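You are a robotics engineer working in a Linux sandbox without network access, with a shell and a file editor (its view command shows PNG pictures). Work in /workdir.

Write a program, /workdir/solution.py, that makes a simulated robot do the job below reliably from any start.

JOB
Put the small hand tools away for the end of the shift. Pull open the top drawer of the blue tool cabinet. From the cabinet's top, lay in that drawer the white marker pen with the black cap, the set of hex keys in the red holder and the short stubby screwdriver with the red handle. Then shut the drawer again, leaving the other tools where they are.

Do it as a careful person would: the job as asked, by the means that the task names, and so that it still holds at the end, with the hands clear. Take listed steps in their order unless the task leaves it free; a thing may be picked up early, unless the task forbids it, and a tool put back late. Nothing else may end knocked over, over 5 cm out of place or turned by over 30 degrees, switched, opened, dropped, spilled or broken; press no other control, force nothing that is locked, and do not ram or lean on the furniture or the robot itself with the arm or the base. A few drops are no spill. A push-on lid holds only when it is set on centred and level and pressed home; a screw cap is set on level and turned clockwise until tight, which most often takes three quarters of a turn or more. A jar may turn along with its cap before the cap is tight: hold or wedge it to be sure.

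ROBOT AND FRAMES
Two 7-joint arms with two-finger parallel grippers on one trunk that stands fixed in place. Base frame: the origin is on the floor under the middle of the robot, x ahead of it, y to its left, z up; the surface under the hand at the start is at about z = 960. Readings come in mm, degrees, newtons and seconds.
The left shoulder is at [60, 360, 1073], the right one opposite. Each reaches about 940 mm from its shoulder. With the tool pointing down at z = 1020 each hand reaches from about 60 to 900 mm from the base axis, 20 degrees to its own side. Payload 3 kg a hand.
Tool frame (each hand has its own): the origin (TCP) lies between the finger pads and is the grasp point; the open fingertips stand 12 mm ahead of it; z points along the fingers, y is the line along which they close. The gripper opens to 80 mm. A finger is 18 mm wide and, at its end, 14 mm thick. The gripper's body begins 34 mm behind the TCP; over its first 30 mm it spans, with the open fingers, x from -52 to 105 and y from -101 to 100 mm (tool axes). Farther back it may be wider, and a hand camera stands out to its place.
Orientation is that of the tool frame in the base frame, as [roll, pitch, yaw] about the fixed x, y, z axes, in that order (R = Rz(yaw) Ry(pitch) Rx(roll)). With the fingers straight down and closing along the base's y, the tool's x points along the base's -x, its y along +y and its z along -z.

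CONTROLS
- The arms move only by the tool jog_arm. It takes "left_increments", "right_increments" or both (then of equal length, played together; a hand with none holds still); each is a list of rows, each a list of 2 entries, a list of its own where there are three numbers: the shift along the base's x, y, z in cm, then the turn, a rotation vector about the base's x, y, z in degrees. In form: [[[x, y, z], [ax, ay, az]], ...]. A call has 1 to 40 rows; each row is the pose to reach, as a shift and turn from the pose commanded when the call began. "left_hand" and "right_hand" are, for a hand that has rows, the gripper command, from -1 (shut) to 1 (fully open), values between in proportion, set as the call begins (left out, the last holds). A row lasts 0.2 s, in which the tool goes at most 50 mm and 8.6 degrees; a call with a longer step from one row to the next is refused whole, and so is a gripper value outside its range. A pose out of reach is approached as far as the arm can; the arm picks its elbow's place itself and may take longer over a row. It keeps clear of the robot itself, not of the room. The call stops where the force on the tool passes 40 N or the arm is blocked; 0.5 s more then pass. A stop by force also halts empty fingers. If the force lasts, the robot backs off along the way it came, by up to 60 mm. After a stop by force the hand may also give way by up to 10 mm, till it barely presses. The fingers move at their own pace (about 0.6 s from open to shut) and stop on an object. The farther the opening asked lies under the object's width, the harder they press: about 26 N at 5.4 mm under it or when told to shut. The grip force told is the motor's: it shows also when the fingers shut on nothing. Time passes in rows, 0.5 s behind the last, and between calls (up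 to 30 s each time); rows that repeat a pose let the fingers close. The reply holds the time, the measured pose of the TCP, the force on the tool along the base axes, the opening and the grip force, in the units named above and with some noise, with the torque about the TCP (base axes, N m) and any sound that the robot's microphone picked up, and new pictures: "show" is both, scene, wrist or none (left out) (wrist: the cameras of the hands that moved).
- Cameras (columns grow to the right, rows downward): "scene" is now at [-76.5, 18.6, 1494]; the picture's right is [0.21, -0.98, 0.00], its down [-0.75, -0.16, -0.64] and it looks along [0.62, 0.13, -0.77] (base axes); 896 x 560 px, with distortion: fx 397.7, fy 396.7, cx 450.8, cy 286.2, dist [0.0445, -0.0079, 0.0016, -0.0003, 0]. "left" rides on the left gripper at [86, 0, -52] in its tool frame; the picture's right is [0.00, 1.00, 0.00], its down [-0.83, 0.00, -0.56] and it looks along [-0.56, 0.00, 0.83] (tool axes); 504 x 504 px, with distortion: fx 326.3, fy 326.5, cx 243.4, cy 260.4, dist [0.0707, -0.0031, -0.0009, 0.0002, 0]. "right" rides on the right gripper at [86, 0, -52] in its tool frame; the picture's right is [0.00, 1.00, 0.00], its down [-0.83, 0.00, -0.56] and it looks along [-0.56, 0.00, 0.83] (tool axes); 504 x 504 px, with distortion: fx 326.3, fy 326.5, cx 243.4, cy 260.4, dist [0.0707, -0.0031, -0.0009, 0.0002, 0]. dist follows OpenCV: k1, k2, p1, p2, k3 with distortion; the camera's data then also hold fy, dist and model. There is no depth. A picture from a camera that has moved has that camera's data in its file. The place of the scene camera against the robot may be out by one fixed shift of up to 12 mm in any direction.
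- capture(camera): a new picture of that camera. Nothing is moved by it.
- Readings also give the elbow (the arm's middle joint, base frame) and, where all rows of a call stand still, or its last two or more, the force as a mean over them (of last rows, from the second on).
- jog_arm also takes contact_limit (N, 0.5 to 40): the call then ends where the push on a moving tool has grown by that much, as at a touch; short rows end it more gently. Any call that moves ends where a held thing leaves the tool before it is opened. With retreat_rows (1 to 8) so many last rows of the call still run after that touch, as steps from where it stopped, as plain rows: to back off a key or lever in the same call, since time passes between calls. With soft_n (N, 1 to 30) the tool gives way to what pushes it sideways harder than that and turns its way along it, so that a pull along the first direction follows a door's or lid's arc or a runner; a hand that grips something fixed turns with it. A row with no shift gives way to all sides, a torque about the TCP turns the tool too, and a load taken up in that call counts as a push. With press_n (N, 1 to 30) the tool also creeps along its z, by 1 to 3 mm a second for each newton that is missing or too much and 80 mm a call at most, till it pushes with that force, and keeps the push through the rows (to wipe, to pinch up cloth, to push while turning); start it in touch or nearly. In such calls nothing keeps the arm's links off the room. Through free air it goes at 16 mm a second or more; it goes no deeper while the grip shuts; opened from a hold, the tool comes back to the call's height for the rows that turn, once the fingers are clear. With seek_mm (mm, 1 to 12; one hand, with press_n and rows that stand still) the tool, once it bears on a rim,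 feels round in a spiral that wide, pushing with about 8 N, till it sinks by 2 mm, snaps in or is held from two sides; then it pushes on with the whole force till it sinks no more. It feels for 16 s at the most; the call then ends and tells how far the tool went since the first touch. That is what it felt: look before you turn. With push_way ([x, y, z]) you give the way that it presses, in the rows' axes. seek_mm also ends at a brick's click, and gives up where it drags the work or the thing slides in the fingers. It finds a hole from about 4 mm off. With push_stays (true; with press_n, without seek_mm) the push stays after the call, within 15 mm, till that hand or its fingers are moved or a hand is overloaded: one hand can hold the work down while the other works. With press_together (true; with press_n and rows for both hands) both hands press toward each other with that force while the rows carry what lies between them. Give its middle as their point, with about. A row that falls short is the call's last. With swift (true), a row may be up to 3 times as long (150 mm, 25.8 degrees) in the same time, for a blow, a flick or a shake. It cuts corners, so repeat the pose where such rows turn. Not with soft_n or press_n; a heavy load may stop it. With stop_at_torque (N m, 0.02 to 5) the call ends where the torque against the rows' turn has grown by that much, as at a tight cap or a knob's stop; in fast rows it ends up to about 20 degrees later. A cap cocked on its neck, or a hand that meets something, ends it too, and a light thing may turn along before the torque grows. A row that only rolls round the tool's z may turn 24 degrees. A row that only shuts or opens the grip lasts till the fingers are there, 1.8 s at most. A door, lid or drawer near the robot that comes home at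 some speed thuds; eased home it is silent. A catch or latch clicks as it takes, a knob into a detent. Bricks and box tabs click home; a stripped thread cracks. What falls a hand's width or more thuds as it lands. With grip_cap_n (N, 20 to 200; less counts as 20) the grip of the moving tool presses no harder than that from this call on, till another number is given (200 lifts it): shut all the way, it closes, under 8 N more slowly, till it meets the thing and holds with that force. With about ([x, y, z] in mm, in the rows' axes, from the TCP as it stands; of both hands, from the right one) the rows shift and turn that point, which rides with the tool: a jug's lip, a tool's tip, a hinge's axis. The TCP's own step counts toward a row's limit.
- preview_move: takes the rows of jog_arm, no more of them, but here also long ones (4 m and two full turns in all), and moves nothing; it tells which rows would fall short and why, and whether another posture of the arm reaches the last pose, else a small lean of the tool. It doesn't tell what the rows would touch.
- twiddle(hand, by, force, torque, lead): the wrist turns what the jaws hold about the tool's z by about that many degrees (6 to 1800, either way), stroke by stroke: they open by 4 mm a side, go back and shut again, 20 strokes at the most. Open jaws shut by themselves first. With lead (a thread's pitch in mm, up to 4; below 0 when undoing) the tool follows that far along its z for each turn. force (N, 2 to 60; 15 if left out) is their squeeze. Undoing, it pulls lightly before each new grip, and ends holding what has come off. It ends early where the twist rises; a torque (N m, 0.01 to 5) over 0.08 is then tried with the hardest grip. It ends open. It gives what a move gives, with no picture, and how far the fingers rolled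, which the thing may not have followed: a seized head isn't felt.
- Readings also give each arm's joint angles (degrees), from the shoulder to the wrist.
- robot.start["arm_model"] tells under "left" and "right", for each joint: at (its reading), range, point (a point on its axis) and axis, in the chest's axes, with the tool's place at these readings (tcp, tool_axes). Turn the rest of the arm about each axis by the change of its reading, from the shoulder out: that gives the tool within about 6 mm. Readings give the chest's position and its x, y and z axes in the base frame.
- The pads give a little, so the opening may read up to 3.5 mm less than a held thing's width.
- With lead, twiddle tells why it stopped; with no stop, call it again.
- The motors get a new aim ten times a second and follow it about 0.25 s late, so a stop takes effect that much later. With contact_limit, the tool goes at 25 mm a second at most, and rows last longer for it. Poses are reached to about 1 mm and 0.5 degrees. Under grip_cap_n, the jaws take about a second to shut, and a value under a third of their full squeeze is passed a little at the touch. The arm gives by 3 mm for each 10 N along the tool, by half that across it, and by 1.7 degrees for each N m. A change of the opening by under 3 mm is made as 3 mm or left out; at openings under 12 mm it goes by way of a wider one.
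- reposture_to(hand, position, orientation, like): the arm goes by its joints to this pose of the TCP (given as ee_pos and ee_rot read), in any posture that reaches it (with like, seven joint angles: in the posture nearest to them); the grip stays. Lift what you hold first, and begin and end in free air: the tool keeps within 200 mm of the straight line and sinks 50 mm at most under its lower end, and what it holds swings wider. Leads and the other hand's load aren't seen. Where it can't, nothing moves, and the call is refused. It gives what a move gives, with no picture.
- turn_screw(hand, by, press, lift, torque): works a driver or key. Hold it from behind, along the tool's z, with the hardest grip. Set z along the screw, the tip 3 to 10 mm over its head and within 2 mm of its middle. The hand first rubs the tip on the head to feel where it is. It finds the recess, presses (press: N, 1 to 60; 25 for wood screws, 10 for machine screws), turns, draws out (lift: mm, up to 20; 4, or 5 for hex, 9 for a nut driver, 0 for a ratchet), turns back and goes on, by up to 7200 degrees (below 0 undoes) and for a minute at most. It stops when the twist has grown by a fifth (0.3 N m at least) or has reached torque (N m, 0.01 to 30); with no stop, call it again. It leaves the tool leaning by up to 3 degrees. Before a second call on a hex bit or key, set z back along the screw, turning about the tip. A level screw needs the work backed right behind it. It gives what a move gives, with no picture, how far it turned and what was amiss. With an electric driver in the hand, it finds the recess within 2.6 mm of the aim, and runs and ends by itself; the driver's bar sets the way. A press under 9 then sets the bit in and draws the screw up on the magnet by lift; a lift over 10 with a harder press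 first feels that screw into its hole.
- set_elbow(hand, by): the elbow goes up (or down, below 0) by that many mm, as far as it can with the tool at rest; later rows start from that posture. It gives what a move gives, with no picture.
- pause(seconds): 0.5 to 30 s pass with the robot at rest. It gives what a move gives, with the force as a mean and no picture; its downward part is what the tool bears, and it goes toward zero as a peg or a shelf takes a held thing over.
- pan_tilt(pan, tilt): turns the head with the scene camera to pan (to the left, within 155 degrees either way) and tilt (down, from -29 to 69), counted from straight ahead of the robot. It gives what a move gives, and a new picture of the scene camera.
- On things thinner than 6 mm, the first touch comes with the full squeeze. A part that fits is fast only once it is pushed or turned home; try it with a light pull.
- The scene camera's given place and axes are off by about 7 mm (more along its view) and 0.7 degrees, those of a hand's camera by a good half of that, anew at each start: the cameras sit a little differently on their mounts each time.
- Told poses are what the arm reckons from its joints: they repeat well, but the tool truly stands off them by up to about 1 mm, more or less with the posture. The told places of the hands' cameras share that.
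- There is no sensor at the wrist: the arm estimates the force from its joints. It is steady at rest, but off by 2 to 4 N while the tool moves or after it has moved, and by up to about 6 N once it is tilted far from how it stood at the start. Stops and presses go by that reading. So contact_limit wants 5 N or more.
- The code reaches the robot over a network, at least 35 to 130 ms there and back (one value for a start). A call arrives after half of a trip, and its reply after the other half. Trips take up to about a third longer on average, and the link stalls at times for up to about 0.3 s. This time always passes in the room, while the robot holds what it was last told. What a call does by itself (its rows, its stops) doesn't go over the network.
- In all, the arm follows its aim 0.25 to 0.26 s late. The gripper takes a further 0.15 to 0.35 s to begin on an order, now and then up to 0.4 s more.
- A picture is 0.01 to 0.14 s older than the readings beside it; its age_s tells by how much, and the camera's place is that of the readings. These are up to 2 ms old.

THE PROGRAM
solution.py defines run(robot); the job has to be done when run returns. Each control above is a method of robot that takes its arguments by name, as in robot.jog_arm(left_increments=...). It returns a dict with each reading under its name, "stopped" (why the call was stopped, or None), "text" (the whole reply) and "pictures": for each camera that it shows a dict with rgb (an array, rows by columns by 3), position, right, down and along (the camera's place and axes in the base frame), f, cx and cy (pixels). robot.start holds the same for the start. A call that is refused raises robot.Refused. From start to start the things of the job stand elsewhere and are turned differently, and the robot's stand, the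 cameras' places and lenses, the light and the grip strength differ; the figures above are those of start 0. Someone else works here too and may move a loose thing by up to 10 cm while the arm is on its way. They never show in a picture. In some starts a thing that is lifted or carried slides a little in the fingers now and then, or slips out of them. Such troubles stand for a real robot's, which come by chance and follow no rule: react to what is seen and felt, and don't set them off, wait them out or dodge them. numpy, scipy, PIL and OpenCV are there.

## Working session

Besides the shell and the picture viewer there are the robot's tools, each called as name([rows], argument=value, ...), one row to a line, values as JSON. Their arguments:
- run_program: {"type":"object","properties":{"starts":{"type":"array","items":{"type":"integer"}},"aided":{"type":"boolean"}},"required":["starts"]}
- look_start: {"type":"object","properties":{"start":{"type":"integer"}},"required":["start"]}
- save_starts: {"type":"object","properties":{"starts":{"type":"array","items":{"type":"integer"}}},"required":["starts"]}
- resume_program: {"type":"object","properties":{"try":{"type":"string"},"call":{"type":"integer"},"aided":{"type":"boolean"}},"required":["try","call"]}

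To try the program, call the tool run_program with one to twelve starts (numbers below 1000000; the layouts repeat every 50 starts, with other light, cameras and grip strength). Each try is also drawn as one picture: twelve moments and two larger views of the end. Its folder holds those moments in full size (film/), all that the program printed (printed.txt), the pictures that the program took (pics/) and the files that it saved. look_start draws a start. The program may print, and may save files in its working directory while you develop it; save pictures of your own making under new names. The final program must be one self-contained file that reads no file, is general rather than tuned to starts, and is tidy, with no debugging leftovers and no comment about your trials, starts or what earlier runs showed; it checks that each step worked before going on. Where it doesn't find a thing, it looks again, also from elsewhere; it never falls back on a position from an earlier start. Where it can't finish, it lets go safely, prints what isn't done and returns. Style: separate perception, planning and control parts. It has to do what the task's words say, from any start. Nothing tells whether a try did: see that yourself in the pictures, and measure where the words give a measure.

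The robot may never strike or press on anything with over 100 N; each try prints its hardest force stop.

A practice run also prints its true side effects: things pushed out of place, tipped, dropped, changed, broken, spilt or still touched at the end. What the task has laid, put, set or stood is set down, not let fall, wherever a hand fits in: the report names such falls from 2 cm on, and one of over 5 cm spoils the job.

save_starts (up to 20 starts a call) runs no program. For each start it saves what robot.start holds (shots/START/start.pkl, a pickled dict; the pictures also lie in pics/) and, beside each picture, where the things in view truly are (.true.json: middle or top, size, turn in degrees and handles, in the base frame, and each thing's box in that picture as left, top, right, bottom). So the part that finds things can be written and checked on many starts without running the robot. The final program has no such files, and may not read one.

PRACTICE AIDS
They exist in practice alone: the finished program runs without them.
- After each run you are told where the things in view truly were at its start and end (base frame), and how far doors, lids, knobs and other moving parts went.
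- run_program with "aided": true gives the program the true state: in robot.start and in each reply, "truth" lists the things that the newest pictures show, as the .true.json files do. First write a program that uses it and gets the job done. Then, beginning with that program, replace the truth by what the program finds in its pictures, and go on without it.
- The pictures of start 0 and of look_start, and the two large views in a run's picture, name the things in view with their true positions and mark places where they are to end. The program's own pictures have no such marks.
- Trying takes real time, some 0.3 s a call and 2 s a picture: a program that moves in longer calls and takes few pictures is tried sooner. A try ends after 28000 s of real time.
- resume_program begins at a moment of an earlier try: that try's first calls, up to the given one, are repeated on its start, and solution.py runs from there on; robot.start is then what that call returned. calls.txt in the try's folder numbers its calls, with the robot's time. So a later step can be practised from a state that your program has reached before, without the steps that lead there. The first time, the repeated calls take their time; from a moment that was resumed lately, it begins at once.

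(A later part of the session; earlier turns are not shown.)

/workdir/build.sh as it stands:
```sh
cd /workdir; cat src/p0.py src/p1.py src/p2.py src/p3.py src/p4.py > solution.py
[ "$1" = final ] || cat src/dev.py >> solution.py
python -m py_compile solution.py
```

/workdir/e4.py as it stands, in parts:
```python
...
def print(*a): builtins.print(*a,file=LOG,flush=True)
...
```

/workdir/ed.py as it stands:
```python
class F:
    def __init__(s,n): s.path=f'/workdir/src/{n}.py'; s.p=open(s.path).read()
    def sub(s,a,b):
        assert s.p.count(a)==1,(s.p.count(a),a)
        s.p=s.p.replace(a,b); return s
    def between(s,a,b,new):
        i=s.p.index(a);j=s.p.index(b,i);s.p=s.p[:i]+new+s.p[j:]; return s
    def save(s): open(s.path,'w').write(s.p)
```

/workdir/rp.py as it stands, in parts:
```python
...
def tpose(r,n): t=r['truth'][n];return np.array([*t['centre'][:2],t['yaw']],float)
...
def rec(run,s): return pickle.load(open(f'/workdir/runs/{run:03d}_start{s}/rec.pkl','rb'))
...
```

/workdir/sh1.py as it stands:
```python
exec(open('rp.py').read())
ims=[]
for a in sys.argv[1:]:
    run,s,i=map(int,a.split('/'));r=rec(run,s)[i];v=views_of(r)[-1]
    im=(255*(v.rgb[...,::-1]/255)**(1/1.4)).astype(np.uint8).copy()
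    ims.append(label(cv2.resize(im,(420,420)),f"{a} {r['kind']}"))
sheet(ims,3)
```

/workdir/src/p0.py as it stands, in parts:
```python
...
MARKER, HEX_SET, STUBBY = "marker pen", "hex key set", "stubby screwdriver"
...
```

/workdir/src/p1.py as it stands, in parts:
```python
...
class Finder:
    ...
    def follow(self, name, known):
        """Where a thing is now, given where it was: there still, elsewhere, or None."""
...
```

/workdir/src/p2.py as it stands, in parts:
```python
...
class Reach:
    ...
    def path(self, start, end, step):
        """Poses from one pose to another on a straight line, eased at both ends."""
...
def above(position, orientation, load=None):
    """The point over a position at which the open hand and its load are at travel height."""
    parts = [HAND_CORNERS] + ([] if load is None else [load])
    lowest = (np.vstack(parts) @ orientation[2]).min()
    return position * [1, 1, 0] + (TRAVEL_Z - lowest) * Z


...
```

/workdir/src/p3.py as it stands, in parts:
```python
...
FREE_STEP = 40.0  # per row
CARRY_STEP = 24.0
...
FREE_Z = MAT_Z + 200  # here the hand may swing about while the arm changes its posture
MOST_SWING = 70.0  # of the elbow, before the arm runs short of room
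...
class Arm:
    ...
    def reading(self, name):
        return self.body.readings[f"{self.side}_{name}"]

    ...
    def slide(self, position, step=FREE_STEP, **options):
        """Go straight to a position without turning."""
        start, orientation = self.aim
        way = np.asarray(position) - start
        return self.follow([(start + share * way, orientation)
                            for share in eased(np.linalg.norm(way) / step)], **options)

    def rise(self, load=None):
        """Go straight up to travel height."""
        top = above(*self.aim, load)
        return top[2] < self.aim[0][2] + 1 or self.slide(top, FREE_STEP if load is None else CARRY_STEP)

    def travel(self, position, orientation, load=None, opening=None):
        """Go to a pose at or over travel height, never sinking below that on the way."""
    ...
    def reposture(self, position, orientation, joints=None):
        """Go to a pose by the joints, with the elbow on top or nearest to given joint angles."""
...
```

```bash
cd /workdir && python sm.py 23; grep -n "PUT_AWAY stubby" -A75 runs/022_start10/log.txt | cut -c1-290 | sed -n 1,60p
```

```text
023_start19 
  MARK [r c1.3 p14] BOT3 m0.67 e[-3,0] low-0.2 
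  HEX [r c1.5 p14] BOT6 m0.71 e[0,1] low0.1 
  STUB [r c2.3 p7 r-6 gap10] BOT9 m0.86 e[0,0] low0.0 str 
023_start22 
  MARK [r c1.7 p14 gap10] BOT3 m0.71 e[0,2] low2.2 
  HEX RESURVEY str [r c1.4 p14] BOT9 m0.69 e[-1,2] low0.1 
  STUB [r c1.9 p14] BOT12 m0.81 e[2,0] low-2.1 
023_start23 
  MARK [r c4.5 p14 gap7] BOT3 m0.61 e[-1,0] low0.7 
  HEX [r c1.3 p14] BOT6 m0.75 e[-3,-1] SLIP[605.5,-91.5,1051.8] RESURVEY str [r c1.5 p7] BOT11 m0.73 e[1,0] low0.0 
  STUB [r c2.1 p7] BOT14 m0.86 e[-1,0] SLIP[709.3,-35.0,1055.5] RESURVEY [r c6.9 p-14 k36 gap19] BOT19 m-0.32 e[-1,-2] str low3.1 
023_start24 
  MARK [r c1.1 p14] BOT3 m0.63 e[-1,-3] low0.2 
  HEX [r c7.3 p-7 r16 gap10 push[20, -3, 0]] BOT6 m0.29 e[0,1] SLIP[731.1,-104.6,990.1] [r c3.1 p0 r4] BOT9 m0.52 e[0,1] low0.6 
  STUB str [r c2.7 p21] BOT12 m0.95 e[1,1] low0.1 
023_start25 
  MARK [r c1.3 p14] BOT3 m0.70 e[-2,-1] low0.0 
  HEX [r c2.0 p0] BOT6 m0.51 e[1,1] SLIP[628.3,-96.2,1056.7] RESURVEY str [r c3.1 p14 r4 gap7] BOT11 m0.72 e[1,1] low-1.0 
  STUB [r c3.5 p7 r6 gap10] BOT14 m0.95 e[0,1] low3.4 
023_start26 
  MARK [r c1.3 p14] BOT3 m0.65 e[-2,0] low-0.0 
  HEX [r c1.7 p14 gap10] BOT6 m0.60 e[0,1] low0.1 
  STUB [r c4.4 p35 r6] BOT9 m0.62 e[-1,2] low1.8 
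023_start28 
  MARK [r c1.1 p14] BOT3 m0.70 e[-2,0] low0.1 
  HEX [r c4.5 p28 r8] BOT6 m0.83 e[0,1] low2.2 
  STUB [l c2.9 p-14] BOT9 m0.74 e[0,-2] low2.2 
023_start30 
  MARK [r c1.1 p14] BOT3 m0.59 e[0,0] low0.2 
  HEX [r c5.1 p0 r4 gap7] BOT6 m0.56 e[0,0] low0.6 
  STUB [r c6.7 p-28 r-6] BOT9 m0.49 e[0,1] low0.9 str 
105:PUT_AWAY stubby screwdriver
106-PLAN right c3.0 p-21 r0 k0 gap14 at[812.2, -131.8, 979.3] pushNone
107-  #74 t173.7 l n17 [420.8, 560.0, 1242.5] [180, 0, -180] F[0, 0, -2] w80.0 q[49, -52, -48, 117, -37, 101, 7]   
108-  #75 t178.2 r n19 [811.7, -131.7, 1046.6] [180, 21, -103] F[0, -1, -1] w80.0 q[156, -69, -100, 60, -53, 77, -44]   
109-  #76 capture right
110-SEE11 update top spir e[-3, 2, 180] m0.93 | wire e[1, 6, 1] m0.87 s0.9 | stub e[0, 1, 2] m0.78 | flat e[-2, 0, 0] m0.82 0.1s cab [441.3, 55.5, -0.2]
111-PLAN right c3.0 p-21 r0 k0 gap14 at[811.3, -130.9, 979.3] pushNone
112-  #77 t180.7 r n8 [811.2, -132.1, 1138.4] [-180, 21, -102] F[-1, 0, -1] w80.0 q[164, -66, -95, 45, -54, 88, -46]   right hand out of reach, approached as far as the arm can: row 6 (row 6: joint 1 at its end (1 is at the shoulder); short by 15.0 mm and 0.0 degrees)
113-STRAIGHTEN [164, -66, -95, 45, -54, 88, -46]
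114-  #78 t182.4 r n6 [811.4, -131.2, 1047.1] [180, 21, -104] F[0, -1, -1] w80.0 q[156, -71, -96, 61, -57, 78, -42]   
115-  #79 t184.2 r n4 [811.3, -131.1, 1047.2] [180, 21, -104] F[0, -1, -1] w62.8 q[156, -71, -96, 61, -57, 78, -42]   
116-  #80 t188.1 r n17 [811.4, -131.5, 979.6] [180, 21, -104] F[0, -1, 0] w62.8 q[153, -75, -99, 66, -59, 72, -41] cl8  
117-  #81 capture right
118-BOT12 stub True m0.53 s1.00 d[0, -1, -8] e[0, 1]
119-  #82 t190.0 r n4 [811.4, -131.5, 979.6] [180, 21, -104] F[0, -1, 0] w35.1 q[153, -75, -99, 66, -59, 72, -41]   
120-  #83 t191.3 r n4 [811.4, -131.5, 979.6] [180, 21, -104] F[0, -1, 0] w35.1 q[153, -75, -99, 66, -59, 72, -41]   
121-  #84 t193.3 r n7 [811.3, -131.5, 987.4] [180, 21, -104] F[0, 0, -4] w35.1 q[154, -75, -99, 66, -59, 72, -41]   
122-  #85 t195.1 r n6 [811.2, -131.5, 1052.4] [180, 21, -104] F[0, -1, -3] w35.1 q[156, -71, -97, 60, -56, 78, -42]   
123-LAY_DOWN
124-  #86 t197.4 r n8 [810.7, -131.5, 1140.8] [180, 21, -104] F[0, -1, -2] w35.1 q[164, -66, -96, 44, -54, 89, -45]   right hand out of reach, approached as far as the arm can: row 6 (row 6: joint 1 at its end (1 is at the shoulder); short by 13.0 mm and 0.0 degrees)
125-STRAIGHTEN [164, -66, -96, 44, -54, 89, -45]
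126-  #87 t201.3 r n21 [577.9, 102.3, 1069.4] [-179, 19, -165] F[1, 0, -3] w35.1 q[164, -61, -90, 95, -78, 81, 65]   right hand out of reach, approached as far as the arm can: row 16 (row 16: joint 1 at its end (1 is at the shoulder); short by 9.0 mm and 2.0 degrees)
127-  #88 t202.3 r n7 [578.7, 100.9, 1086.0] [-179, 19, -166] F[0, 1, -3] w35.1 q[164, -60, -89, 94, -77, 82, 65]   right hand out of reach, approached as far as the arm can: row 2 (row 2: joint 1 at its end (1 is at the shoulder); short by 7.0 mm and 0.0 degrees)
128-STRAIGHTEN [164, -60, -89, 94, -77, 82, 65]
129-  #89 t203.0 r n7 [578.7, 101.6, 1085.3] [-179, 19, -166] F[0, 1, -2] w35.1 q[164, -60, -89, 94, -77, 82, 65]   right hand out of reach, approached as far as the arm can: row 1 (row 1: joint 1 at its end (1 is at the shoulder); short by 6.0 mm and 1.0 degrees)
130-  #90 t204.6 r n7 [579.6, 101.0, 1099.0] [-179, 19, -166] F[1, 0, -4] w35.1 q[164, -57, -90, 92, -74, 81, 64]   right hand out of reach, approached as far as the arm can: row 2 (row 2: joint 1 at its end (1 is at the shoulder); short by 5.0 mm and 0.0 degrees)
131-STRAIGHTEN [164, -57, -90, 92, -74, 81, 64]
132-  #91 t205.6 r n14 [571.0, 103.8, 1098.2] [-179, 19, -167] F[1, 0, -3] w35.1 q[164, -56, -90, 93, -74, 81, 66]   right hand out of reach, approached as far as the arm can: row 2 (row 2: joint 1 at its end (1 is at the shoulder); short by 14.0 mm and 1.0 degrees)
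133-  #92 t206.5 r n6 [572.4, 102.9, 1111.5] [-179, 19, -167] F[-1, 0, -3] w35.1 q[164, -55, -90, 92, -72, 81, 65]   right hand out of reach, approached as far as the arm can: row 2 (row 2: joint 1 at its end (1 is at the shoulder); short by 7.0 mm and 0.0 degrees)
134-STRAIGHTEN [164, -55, -90, 92, -72, 81, 65]
135-  #93 t207.4 r n14 [565.5, 105.6, 1109.7] [-180, 19, -168] F[0, 0, -2] w35.1 q[164, -55, -90, 93, -72, 81, 66]   right hand out of reach, approached as far as the arm can: row 2 (row 2: joint 1 at its end (1 is at the shoulder); short by 15.0 mm and 1.0 degrees)
136-  #94 t209.2 r n6 [566.3, 104.9, 1120.9] [-180, 19, -168] F[0, 2, -4] w35.1 q[164, -53, -90, 93, -71, 81, 66]   right hand out of reach, approached as far as the arm can: row 2 (row 2: joint 1 at its end (1 is at the shoulder); short by 6.0 mm and 0.0 degrees)
137-STRAIGHTEN [164, -53, -90, 93, -71, 81, 66]
138-  #95 t211.1 r n13 [452.8, 133.0, 1084.0] [-180, 20, -175] F[0, 2, -3] w35.1 q[164, -40, -92, 107, -63, 73, 84]   right hand out of reach, approached as far as the arm can: row 7 (row 7: joint 1 at its end (1 is at the shoulder); short by 11.0 mm and 0.0 degrees)
139-  #96 t213.1 r n7 [453.4, 133.4, 1160.4] [180, 20, -175] F[1, 0, -2] w35.1 q[163, -37, -88, 100, -57, 79, 79]   
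140-  #97 t216.8 r n0 [452.7, 133.2, 1159.8] [-180, 20, -175] F[0, 1, -1] w35.1 q[64, 5, -9, 104, -17, 59, 57]   
141-STRAIGHTEN [64, 5, -9, 104, -17, 59, 57]
142-  #98 t219.1 r n9 [362.0, 158.0, 1052.7] [180, 21, 180] F[2, 0, 0] w35.1 q[68, 6, -5, 117, -24, 50, 78]   
143-  #99 t222.5 r n14 [362.2, 158.0, 931.2] [180, 21, 180] F[0, 1, -1] w35.1 q[68, 16, -5, 122, -30, 36, 87]   
144-  #100 t225.6 r n13 [361.6, 157.7, 883.3] [180, 21, 180] F[0, 1, -1] w35.1 q[68, 22, -6, 122, -33, 31, 90] cl8  
145-  #101 t227.9 r n12 [361.9, 157.8, 872.1] [180, 21, 180] F[0, 0, 0] w35.1 q[68, 23, -7, 122, -34, 30, 91] cl6 STOP stopped in row 9 (right hand): the force on the tool changed by as much as was asked; the commanded pose now lies on the row's line, as far along as the tool got 
146-LOWER 0.5
147-  #102 t229.7 r n4 [361.9, 157.8, 872.1] [180, 21, 180] F[0, 0, -1] w51.1 q[68, 23, -7, 122, -34, 30, 91]   
148-  #103 t231.6 r n7 [361.5, 157.6, 912.2] [180, 21, 180] F[0, 0, -2] w51.1 q[67, 18, -5, 122, -32, 34, 88]   
149-  #104 t233.6 r n7 [361.7, 157.4, 1046.8] [180, 21, 180] F[0, 0, -3] w51.1 q[66, 6, -2, 118, -25, 50, 79]   
150-  #105 t235.9 r n9 [240.0, 55.9, 1170.0] [180, 0, 180] F[1, -1, 0] w80.0 q[70, -19, -3, 125, -1, 75, 68]   
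151-  #106 capture right
152-SEE13 update drawer 245 hex  e[1, 0, 0] m0.83 | stub e[3, -1, 2] m0.70 | mark e[0, 1, 0] m0.85 0.0s cab [441.3, 55.5, -0.2]
153-SEEK stubby screwdriver
154-SHUT_DRAWER
155-  #107 t238.3 r n8 [126.5, 21.3, 1047.3] [180, 20, 180] F[1, 0, -1] w0.0 q[72, -28, 16, 151, -16, 55, 95]   
156-  #108 t240.0 r n6 [126.8, 21.7, 965.1] [180, 20, 180] F[0, 1, -1] w0.0 q[68, -19, 19, 157, -21, 42, 102]   
157-  #109 t242.8 r n11 [126.5, 21.7, 925.1] [180, 20, 180] F[0, 0, 0] w0.0 q[64, -13, 22, 158, -27, 36, 108] cl10  
158-  #110 t247.7 r n22 [229.9, 21.4, 925.4] [180, 20, 180] F[-3, 1, -1] w0.0 q[55, -9, 14, 155, -34, 31, 98] cl20  
159-  #111 t252.7 r n22 [338.0, 21.3, 925.5] [180, 20, 180] F[-5, 1, -2] w0.0 q[47, -2, 8, 148, -38, 27, 88] cl20  
160-  #112 t254.8 r n8 [366.9, 21.3, 925.3] [180, 20, 180] F[-5, 1, -2] w0.0 q[45, 1, 7, 145, -38, 26, 85] cl20  
161-  #113 t258.9 r n22 [393.9, 20.1, 924.9] [-180, 20, 180] F[-1, 1, -2] w0.0 q[44, 3, 6, 142, -37, 26, 82] cl12 STOP stopped in row 18 (right hand): the force on the tool changed by as much as was asked; the commanded pose now lies on the row's line, as far along as the tool got 
162-  #114 t260.8 r n13 [393.9, 20.3, 925.1] [-180, 20, -180] F[-5, 0, -1] w0.0 q[44, 3, 6, 142, -36, 26, 81] cl22 STOP stopped in row 7 (right hand): the force on the tool changed by as much as was asked; the commanded pose now lies on the row's line, as far along as the tool got 
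163-  #115 t262.5 r n6 [354.7, 20.9, 924.6] [-180, 20, -180] F[2, 0, -2] w0.0 q[45, 0, 8, 146, -38, 27, 87]   
164-  #116 t264.5 r n7 [354.0, 20.5, 1046.5] [-180, 20, -180] F[-1, 0, -3] w0.0 q[48, -14, 8, 142, -22, 43, 71]   
```

View /workdir/runs/023_start23/film.png

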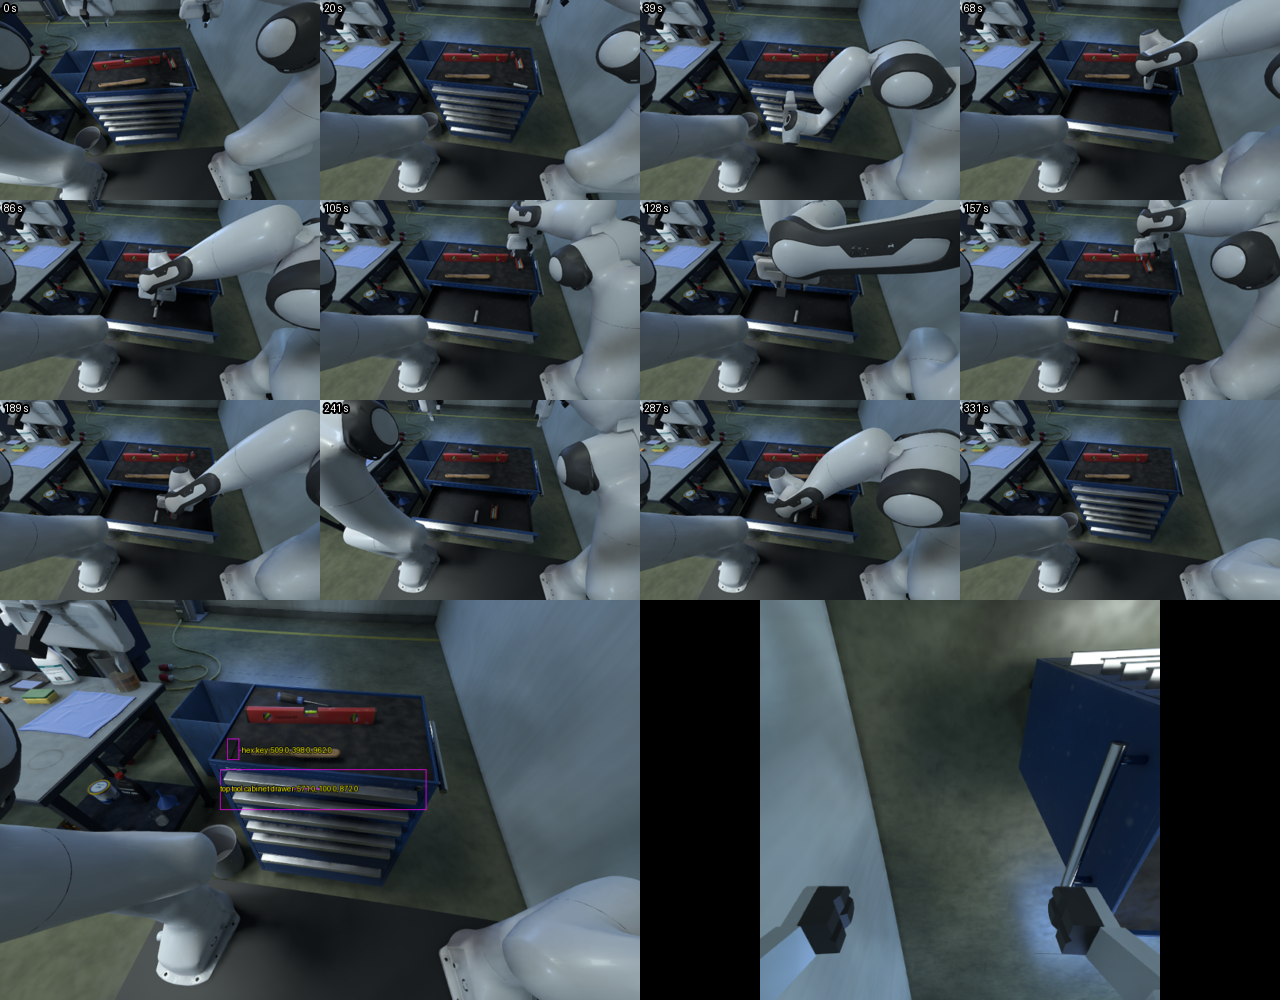

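```bash
cd /workdir && grep -n "PUT_AWAY stubby" -A75 runs/023_start23/log.txt | cut -c1-250 | sed -n 18,66p; python sh1.py 23/23/15 23/23/17 23/23/18 23/23/19 23/23/20
```

```text
136-  #95 t220.1 r n22 [709.3, -35.0, 1055.5] [-177, -4, -34] F[1, 0, 0] w0.0 q[29, 31, -3, 78, 0, 67, -120]  STOP stopped in row 7 (right hand): the held thing left the tool; the commanded pose is now the measured one 
137-  #96 t225.1 r n22 [243.6, 97.5, 1168.9] [-180, 0, -178] F[1, 0, -2] w79.8 q[55, -13, 12, 118, 2, 74, 64]   
138-  #97 t226.1 r n2 [237.5, 99.3, 1170.0] [-180, 0, -180] F[1, -1, -1] w79.8 q[55, -13, 13, 118, 3, 75, 66]   
139-  #98 capture right
140-SEE15 update drawer 241 hex  e[-1, 1, -1] m0.90 | stub:- | mark e[0, 3, 0] m0.77 0.0s cab [437.0, 99.7, 0.2]
141-SEEK stubby screwdriver
142-  #99 t228.0 r n5 [240.5, 98.8, 1169.8] [-180, 0, 180] F[-1, 0, 0] w79.8 q[55, -12, 13, 118, 3, 75, 66]   
143-  #100 capture right
144-SEE16 update drawer 243 hex  e[1, 1, -1] m0.90 | stub:- | mark e[0, 3, -1] m0.77 0.0s cab [437.0, 99.7, 0.2]
145-  #101 t233.1 r n21 [420.2, -559.9, 1243.3] [180, 0, -180] F[-1, 1, 0] w79.8 q[38, -43, -45, 118, -29, 96, -1]   
146-  #102 t236.7 l n15 [666.1, 364.6, 1239.6] [-180, 0, 90] F[0, -2, -1] w80.2 q[-1, 10, 1, 81, 0, 89, -90]   
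147-  #103 capture left
148-  #104 t240.8 r n16 [668.1, -162.1, 1239.3] [180, 0, -90] F[-1, 0, -1] w79.8 q[61, 27, -62, 71, 24, 95, -85]   
149-  #105 capture right
150-SEE17 survey top spir e[0, 0, -180] m0.94 | wire e[2, 0, 1] m0.84 s0.9 | stub e[-1, -2, -5] m0.67 | flat e[-1, -2, 0] m0.82 1.8s cab [437.0, 99.7, 0.2]
151-PLAN right c6.9 p-14 r0 k36 gap19 at[766.8, -7.1, 978.9] pushNone
152-  #106 t247.8 l n15 [420.3, 559.9, 1243.0] [180, 0, 180] F[2, -2, 0] w80.2 q[-18, -26, -8, 120, -4, 86, -26]   
153-  #107 t251.8 r n17 [766.7, -7.2, 1046.8] [180, 14, -177] F[0, -2, 0] w79.8 q[62, 57, -62, 64, 47, 70, 6]   
154-  #108 capture right
155-SEE18 update top spir e[0, 0, -180] m0.94 | wire e[2, 0, 1] m0.84 s0.9 | stub e[-1, -2, -5] m0.67 s0.8 | flat e[-1, -2, 0] m0.82 0.0s cab [440.0, 100.7, 0.2]
156-PLAN right c6.9 p-14 r0 k36 gap19 at[766.8, -7.1, 978.9] pushNone
157-  #109 t255.0 r n5 [766.8, -6.9, 1046.4] [180, 14, -177] F[-1, -1, 1] w79.8 q[62, 57, -62, 64, 47, 69, 6]   
158-  #110 t256.9 r n4 [766.8, -6.9, 1046.4] [180, 14, -177] F[0, -1, 0] w73.0 q[62, 57, -62, 64, 47, 69, 6]   
159-  #111 t260.9 r n17 [766.8, -6.7, 979.0] [180, 14, -177] F[-1, 0, 2] w73.0 q[64, 60, -61, 69, 50, 63, 4] cl8  
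160-  #112 capture right
161-BOT19 stub True m-0.32 s1.00 d[-5, 2, -7] e[-1, -2]
162-  #113 t262.9 r n4 [766.7, -6.5, 979.1] [180, 14, -177] F[-1, 0, 4] w41.4 q[64, 60, -61, 70, 50, 63, 4]   
163-  #114 t264.3 r n4 [766.7, -6.6, 979.1] [180, 14, -177] F[-1, 0, 4] w41.4 q[64, 60, -61, 70, 50, 63, 4]   
164-  #115 t266.3 r n7 [766.3, -6.5, 986.6] [180, 14, -177] F[0, 1, -2] w41.4 q[64, 60, -61, 69, 50, 63, 4]   
165-  #116 t268.1 r n6 [766.2, -6.8, 1052.4] [180, 14, -177] F[-1, 0, -3] w41.4 q[62, 57, -64, 64, 48, 70, 6]   
166-LAY_DOWN
167-  #117 t272.6 r n16 [512.7, 168.6, 1059.6] [-180, 7, -180] F[0, 0, -2] w41.4 q[101, 48, -72, 86, 42, 73, 27]   
168-  #118 t274.8 r n8 [513.1, 169.2, 1160.4] [-180, 7, -180] F[-1, 1, -2] w41.4 q[97, 44, -74, 73, 38, 85, 30]   
169-  #119 t277.5 r n0 [512.8, 168.9, 1160.7] [-180, 7, -180] F[-1, 0, -2] w41.4 q[56, 23, -6, 75, -3, 77, 51]   
170-STRAIGHTEN [56, 23, -6, 75, -3, 77, 51]
171-  #120 t280.3 r n11 [350.9, 168.6, 1060.3] [-180, 7, -180] F[0, 1, 0] w41.4 q[64, 8, -1, 110, -8, 58, 67]   
172-  #121 t283.7 r n14 [350.7, 168.6, 930.9] [-180, 7, -180] F[1, 0, 1] w41.4 q[63, 18, -1, 118, -10, 42, 69]   
173-  #122 t287.0 r n13 [350.7, 168.9, 882.9] [-180, 7, -180] F[-1, 0, 1] w41.4 q[65, 23, -3, 118, -10, 36, 70] cl8  
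174-  #123 t289.2 r n12 [350.8, 168.7, 874.1] [-180, 7, -180] F[-1, 0, 2] w41.4 q[65, 24, -3, 118, -10, 35, 70] cl6 STOP stopped in row 7 (right hand): the force on the tool changed by as much as was asked; the commanded pose now lies on the row's li
175-LOWER 3.1
176-  #124 t291.0 r n4 [350.8, 168.7, 874.1] [-180, 7, -180] F[-1, 0, 2] w51.3 q[65, 24, -3, 118, -10, 35, 70]   
177-  #125 t293.0 r n7 [350.3, 168.5, 914.0] [-180, 7, -180] F[0, -1, -1] w51.3 q[65, 20, -2, 118, -9, 40, 69]   
178-  #126 t295.1 r n7 [350.4, 168.2, 1045.6] [-180, 7, -180] F[0, 0, -2] w51.3 q[64, 9, -1, 112, -8, 56, 67]   
179-  #127 t297.3 r n8 [242.0, 100.0, 1170.4] [180, 0, -180] F[0, 1, -1] w80.2 q[65, -12, 3, 118, 1, 74, 68]   
180-  #128 capture right
181-SEE20 update drawer 246 hex  e[-1, 1, -1] m0.90 | stub e[1, 1, 2] m0.71 | mark e[0, 1, 0] m0.76 0.0s cab [440.0, 100.7, 0.2]
182-SEEK stubby screwdriver
183-SHUT_DRAWER
184-  #129 t299.8 r n8 [125.1, 19.4, 1046.3] [-180, 20, -180] F[-1, 1, 0] w0.0 q[70, -29, 18, 152, -14, 55, 93]   
```

View /workdir/v/a.png

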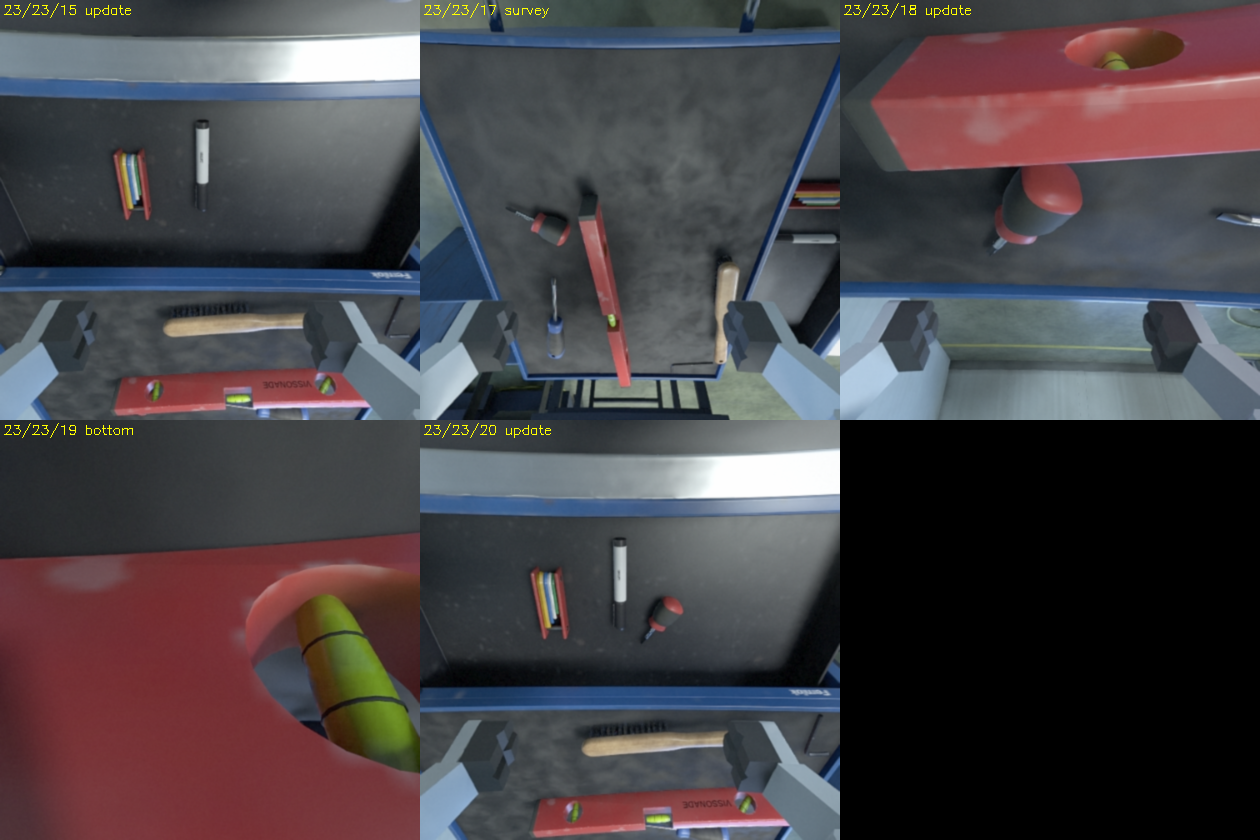

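```bash
cd /workdir && python - <<'EOF'
exec(open('/workdir/rp.py').read())
r=rec(23,23)[20];print(r['truth'][STUBBY])
print(tpose(r,STUBBY))
EOF
tail -14 runs/023_start23/log.txt | cut -c1-200
```

```text
{'name': 'stubby screwdriver', 'centre': [372.0, 156.0, 861.0], 'size': [95.0, 36.0, 33.0], 'yaw': -30.0, 'tilt': 166, 'foot_top_z': [834.0, 889.0], 'handles': [[351.0, 168.0, 868.0]]}
[372. 156. -30.]
SHUT_DRAWER
  #129 t299.8 r n8 [125.1, 19.4, 1046.3] [-180, 20, -180] F[-1, 1, 0] w0.0 q[70, -29, 18, 152, -14, 55, 93]   
  #130 t301.6 r n6 [125.3, 20.2, 964.9] [-180, 20, -180] F[0, 0, 1] w0.0 q[66, -20, 21, 157, -19, 42, 100]   
  #131 t304.5 r n11 [125.0, 19.8, 925.2] [-180, 20, -180] F[-2, 0, 1] w0.0 q[62, -14, 24, 158, -25, 35, 106] cl10  
  #132 t309.5 r n22 [228.2, 20.0, 924.8] [-180, 20, -180] F[-4, 1, 0] w0.0 q[52, -10, 17, 156, -32, 30, 97] cl20  
  #133 t314.5 r n22 [337.8, 20.2, 924.9] [-180, 20, -180] F[-5, -1, 1] w0.0 q[44, -2, 11, 148, -37, 27, 87] cl20  
  #134 t316.7 r n8 [367.5, 20.3, 924.8] [-180, 20, -180] F[-6, -2, -1] w0.0 q[43, 1, 9, 145, -37, 27, 84] cl20  
  #135 t320.9 r n22 [393.5, 20.2, 924.9] [-180, 20, -180] F[-3, 0, 0] w0.0 q[41, 3, 8, 142, -37, 26, 81] cl12 STOP stopped in row 18 (right hand): the force on the tool changed by as much as was asked
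  #136 t322.9 r n13 [393.5, 20.5, 924.9] [-180, 20, -180] F[-6, -1, 0] w0.0 q[41, 3, 8, 142, -36, 27, 81] cl22 STOP stopped in row 6 (right hand): the force on the tool changed by as much as was asked
  #137 t324.7 r n6 [354.0, 20.1, 924.8] [-180, 20, -180] F[0, -1, 0] w0.0 q[43, 0, 10, 146, -37, 27, 85]   
  #138 t326.7 r n7 [353.8, 20.1, 1046.6] [-180, 20, -180] F[0, 1, -1] w0.0 q[46, -15, 10, 142, -20, 43, 69]   
PUT_BACK
PUT_BACK
  #139 t331.1 r n19 [420.1, -559.7, 1243.4] [180, 0, 180] F[0, 0, -1] w79.8 q[33, -41, -43, 118, -26, 94, -3]   
```

```bash
cd /workdir && python - <<'EOF'
from ed import F
F('p3').between('    def travel(self','    def set_opening','''    def travel(self, position, orientation, load=None, opening=None):
        """Go to a pose at or over travel height, never sinking below that on the way."""
        for _ in range(2):
            self.rise(load)
            self.aim = self.pose  # in free air the hand stands where it was told to
            if self.aim[0][2] < above(*self.aim, load)[2] - 8:
                return False
            if self.swing > MOST_SWING:
                self.straighten()
            poses = self.reach.path(self.aim, (position, orientation),
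                                    FREE_STEP if load is None else CARRY_STEP)
            if self.follow([(np.maximum(point, above(point, turned, load)), turned)
                            for point, turned in poses], opening):
                if position[2] >= FREE_Z and self.swing > MOST_SWING / 2:
                    self.straighten()
                return True
            if self.swing <= MOST_SWING:
                break
        return False

    @property
    def swing(self):
        """How far the elbow has swung aside."""
        return abs(self.reading("joint angles")[2])

    def straighten(self):
        """Go up into free air and bring the elbow back on top, if that can be done."""
        if self.aim[0][2] < FREE_Z:
            self.slide(np.r_[self.aim[0][:2], FREE_Z], CARRY_STEP)
        if self.aim[0][2] > FREE_Z - 70:
            with contextlib.suppress(Trouble):
                self.reposture(*self.aim)

''').save()
F('p4').sub("""        if arm.swing > MOST_SWING / 2:
            arm.straighten()
""","").save()
EOF
sh build.sh && echo ok
```

```text
ok
```

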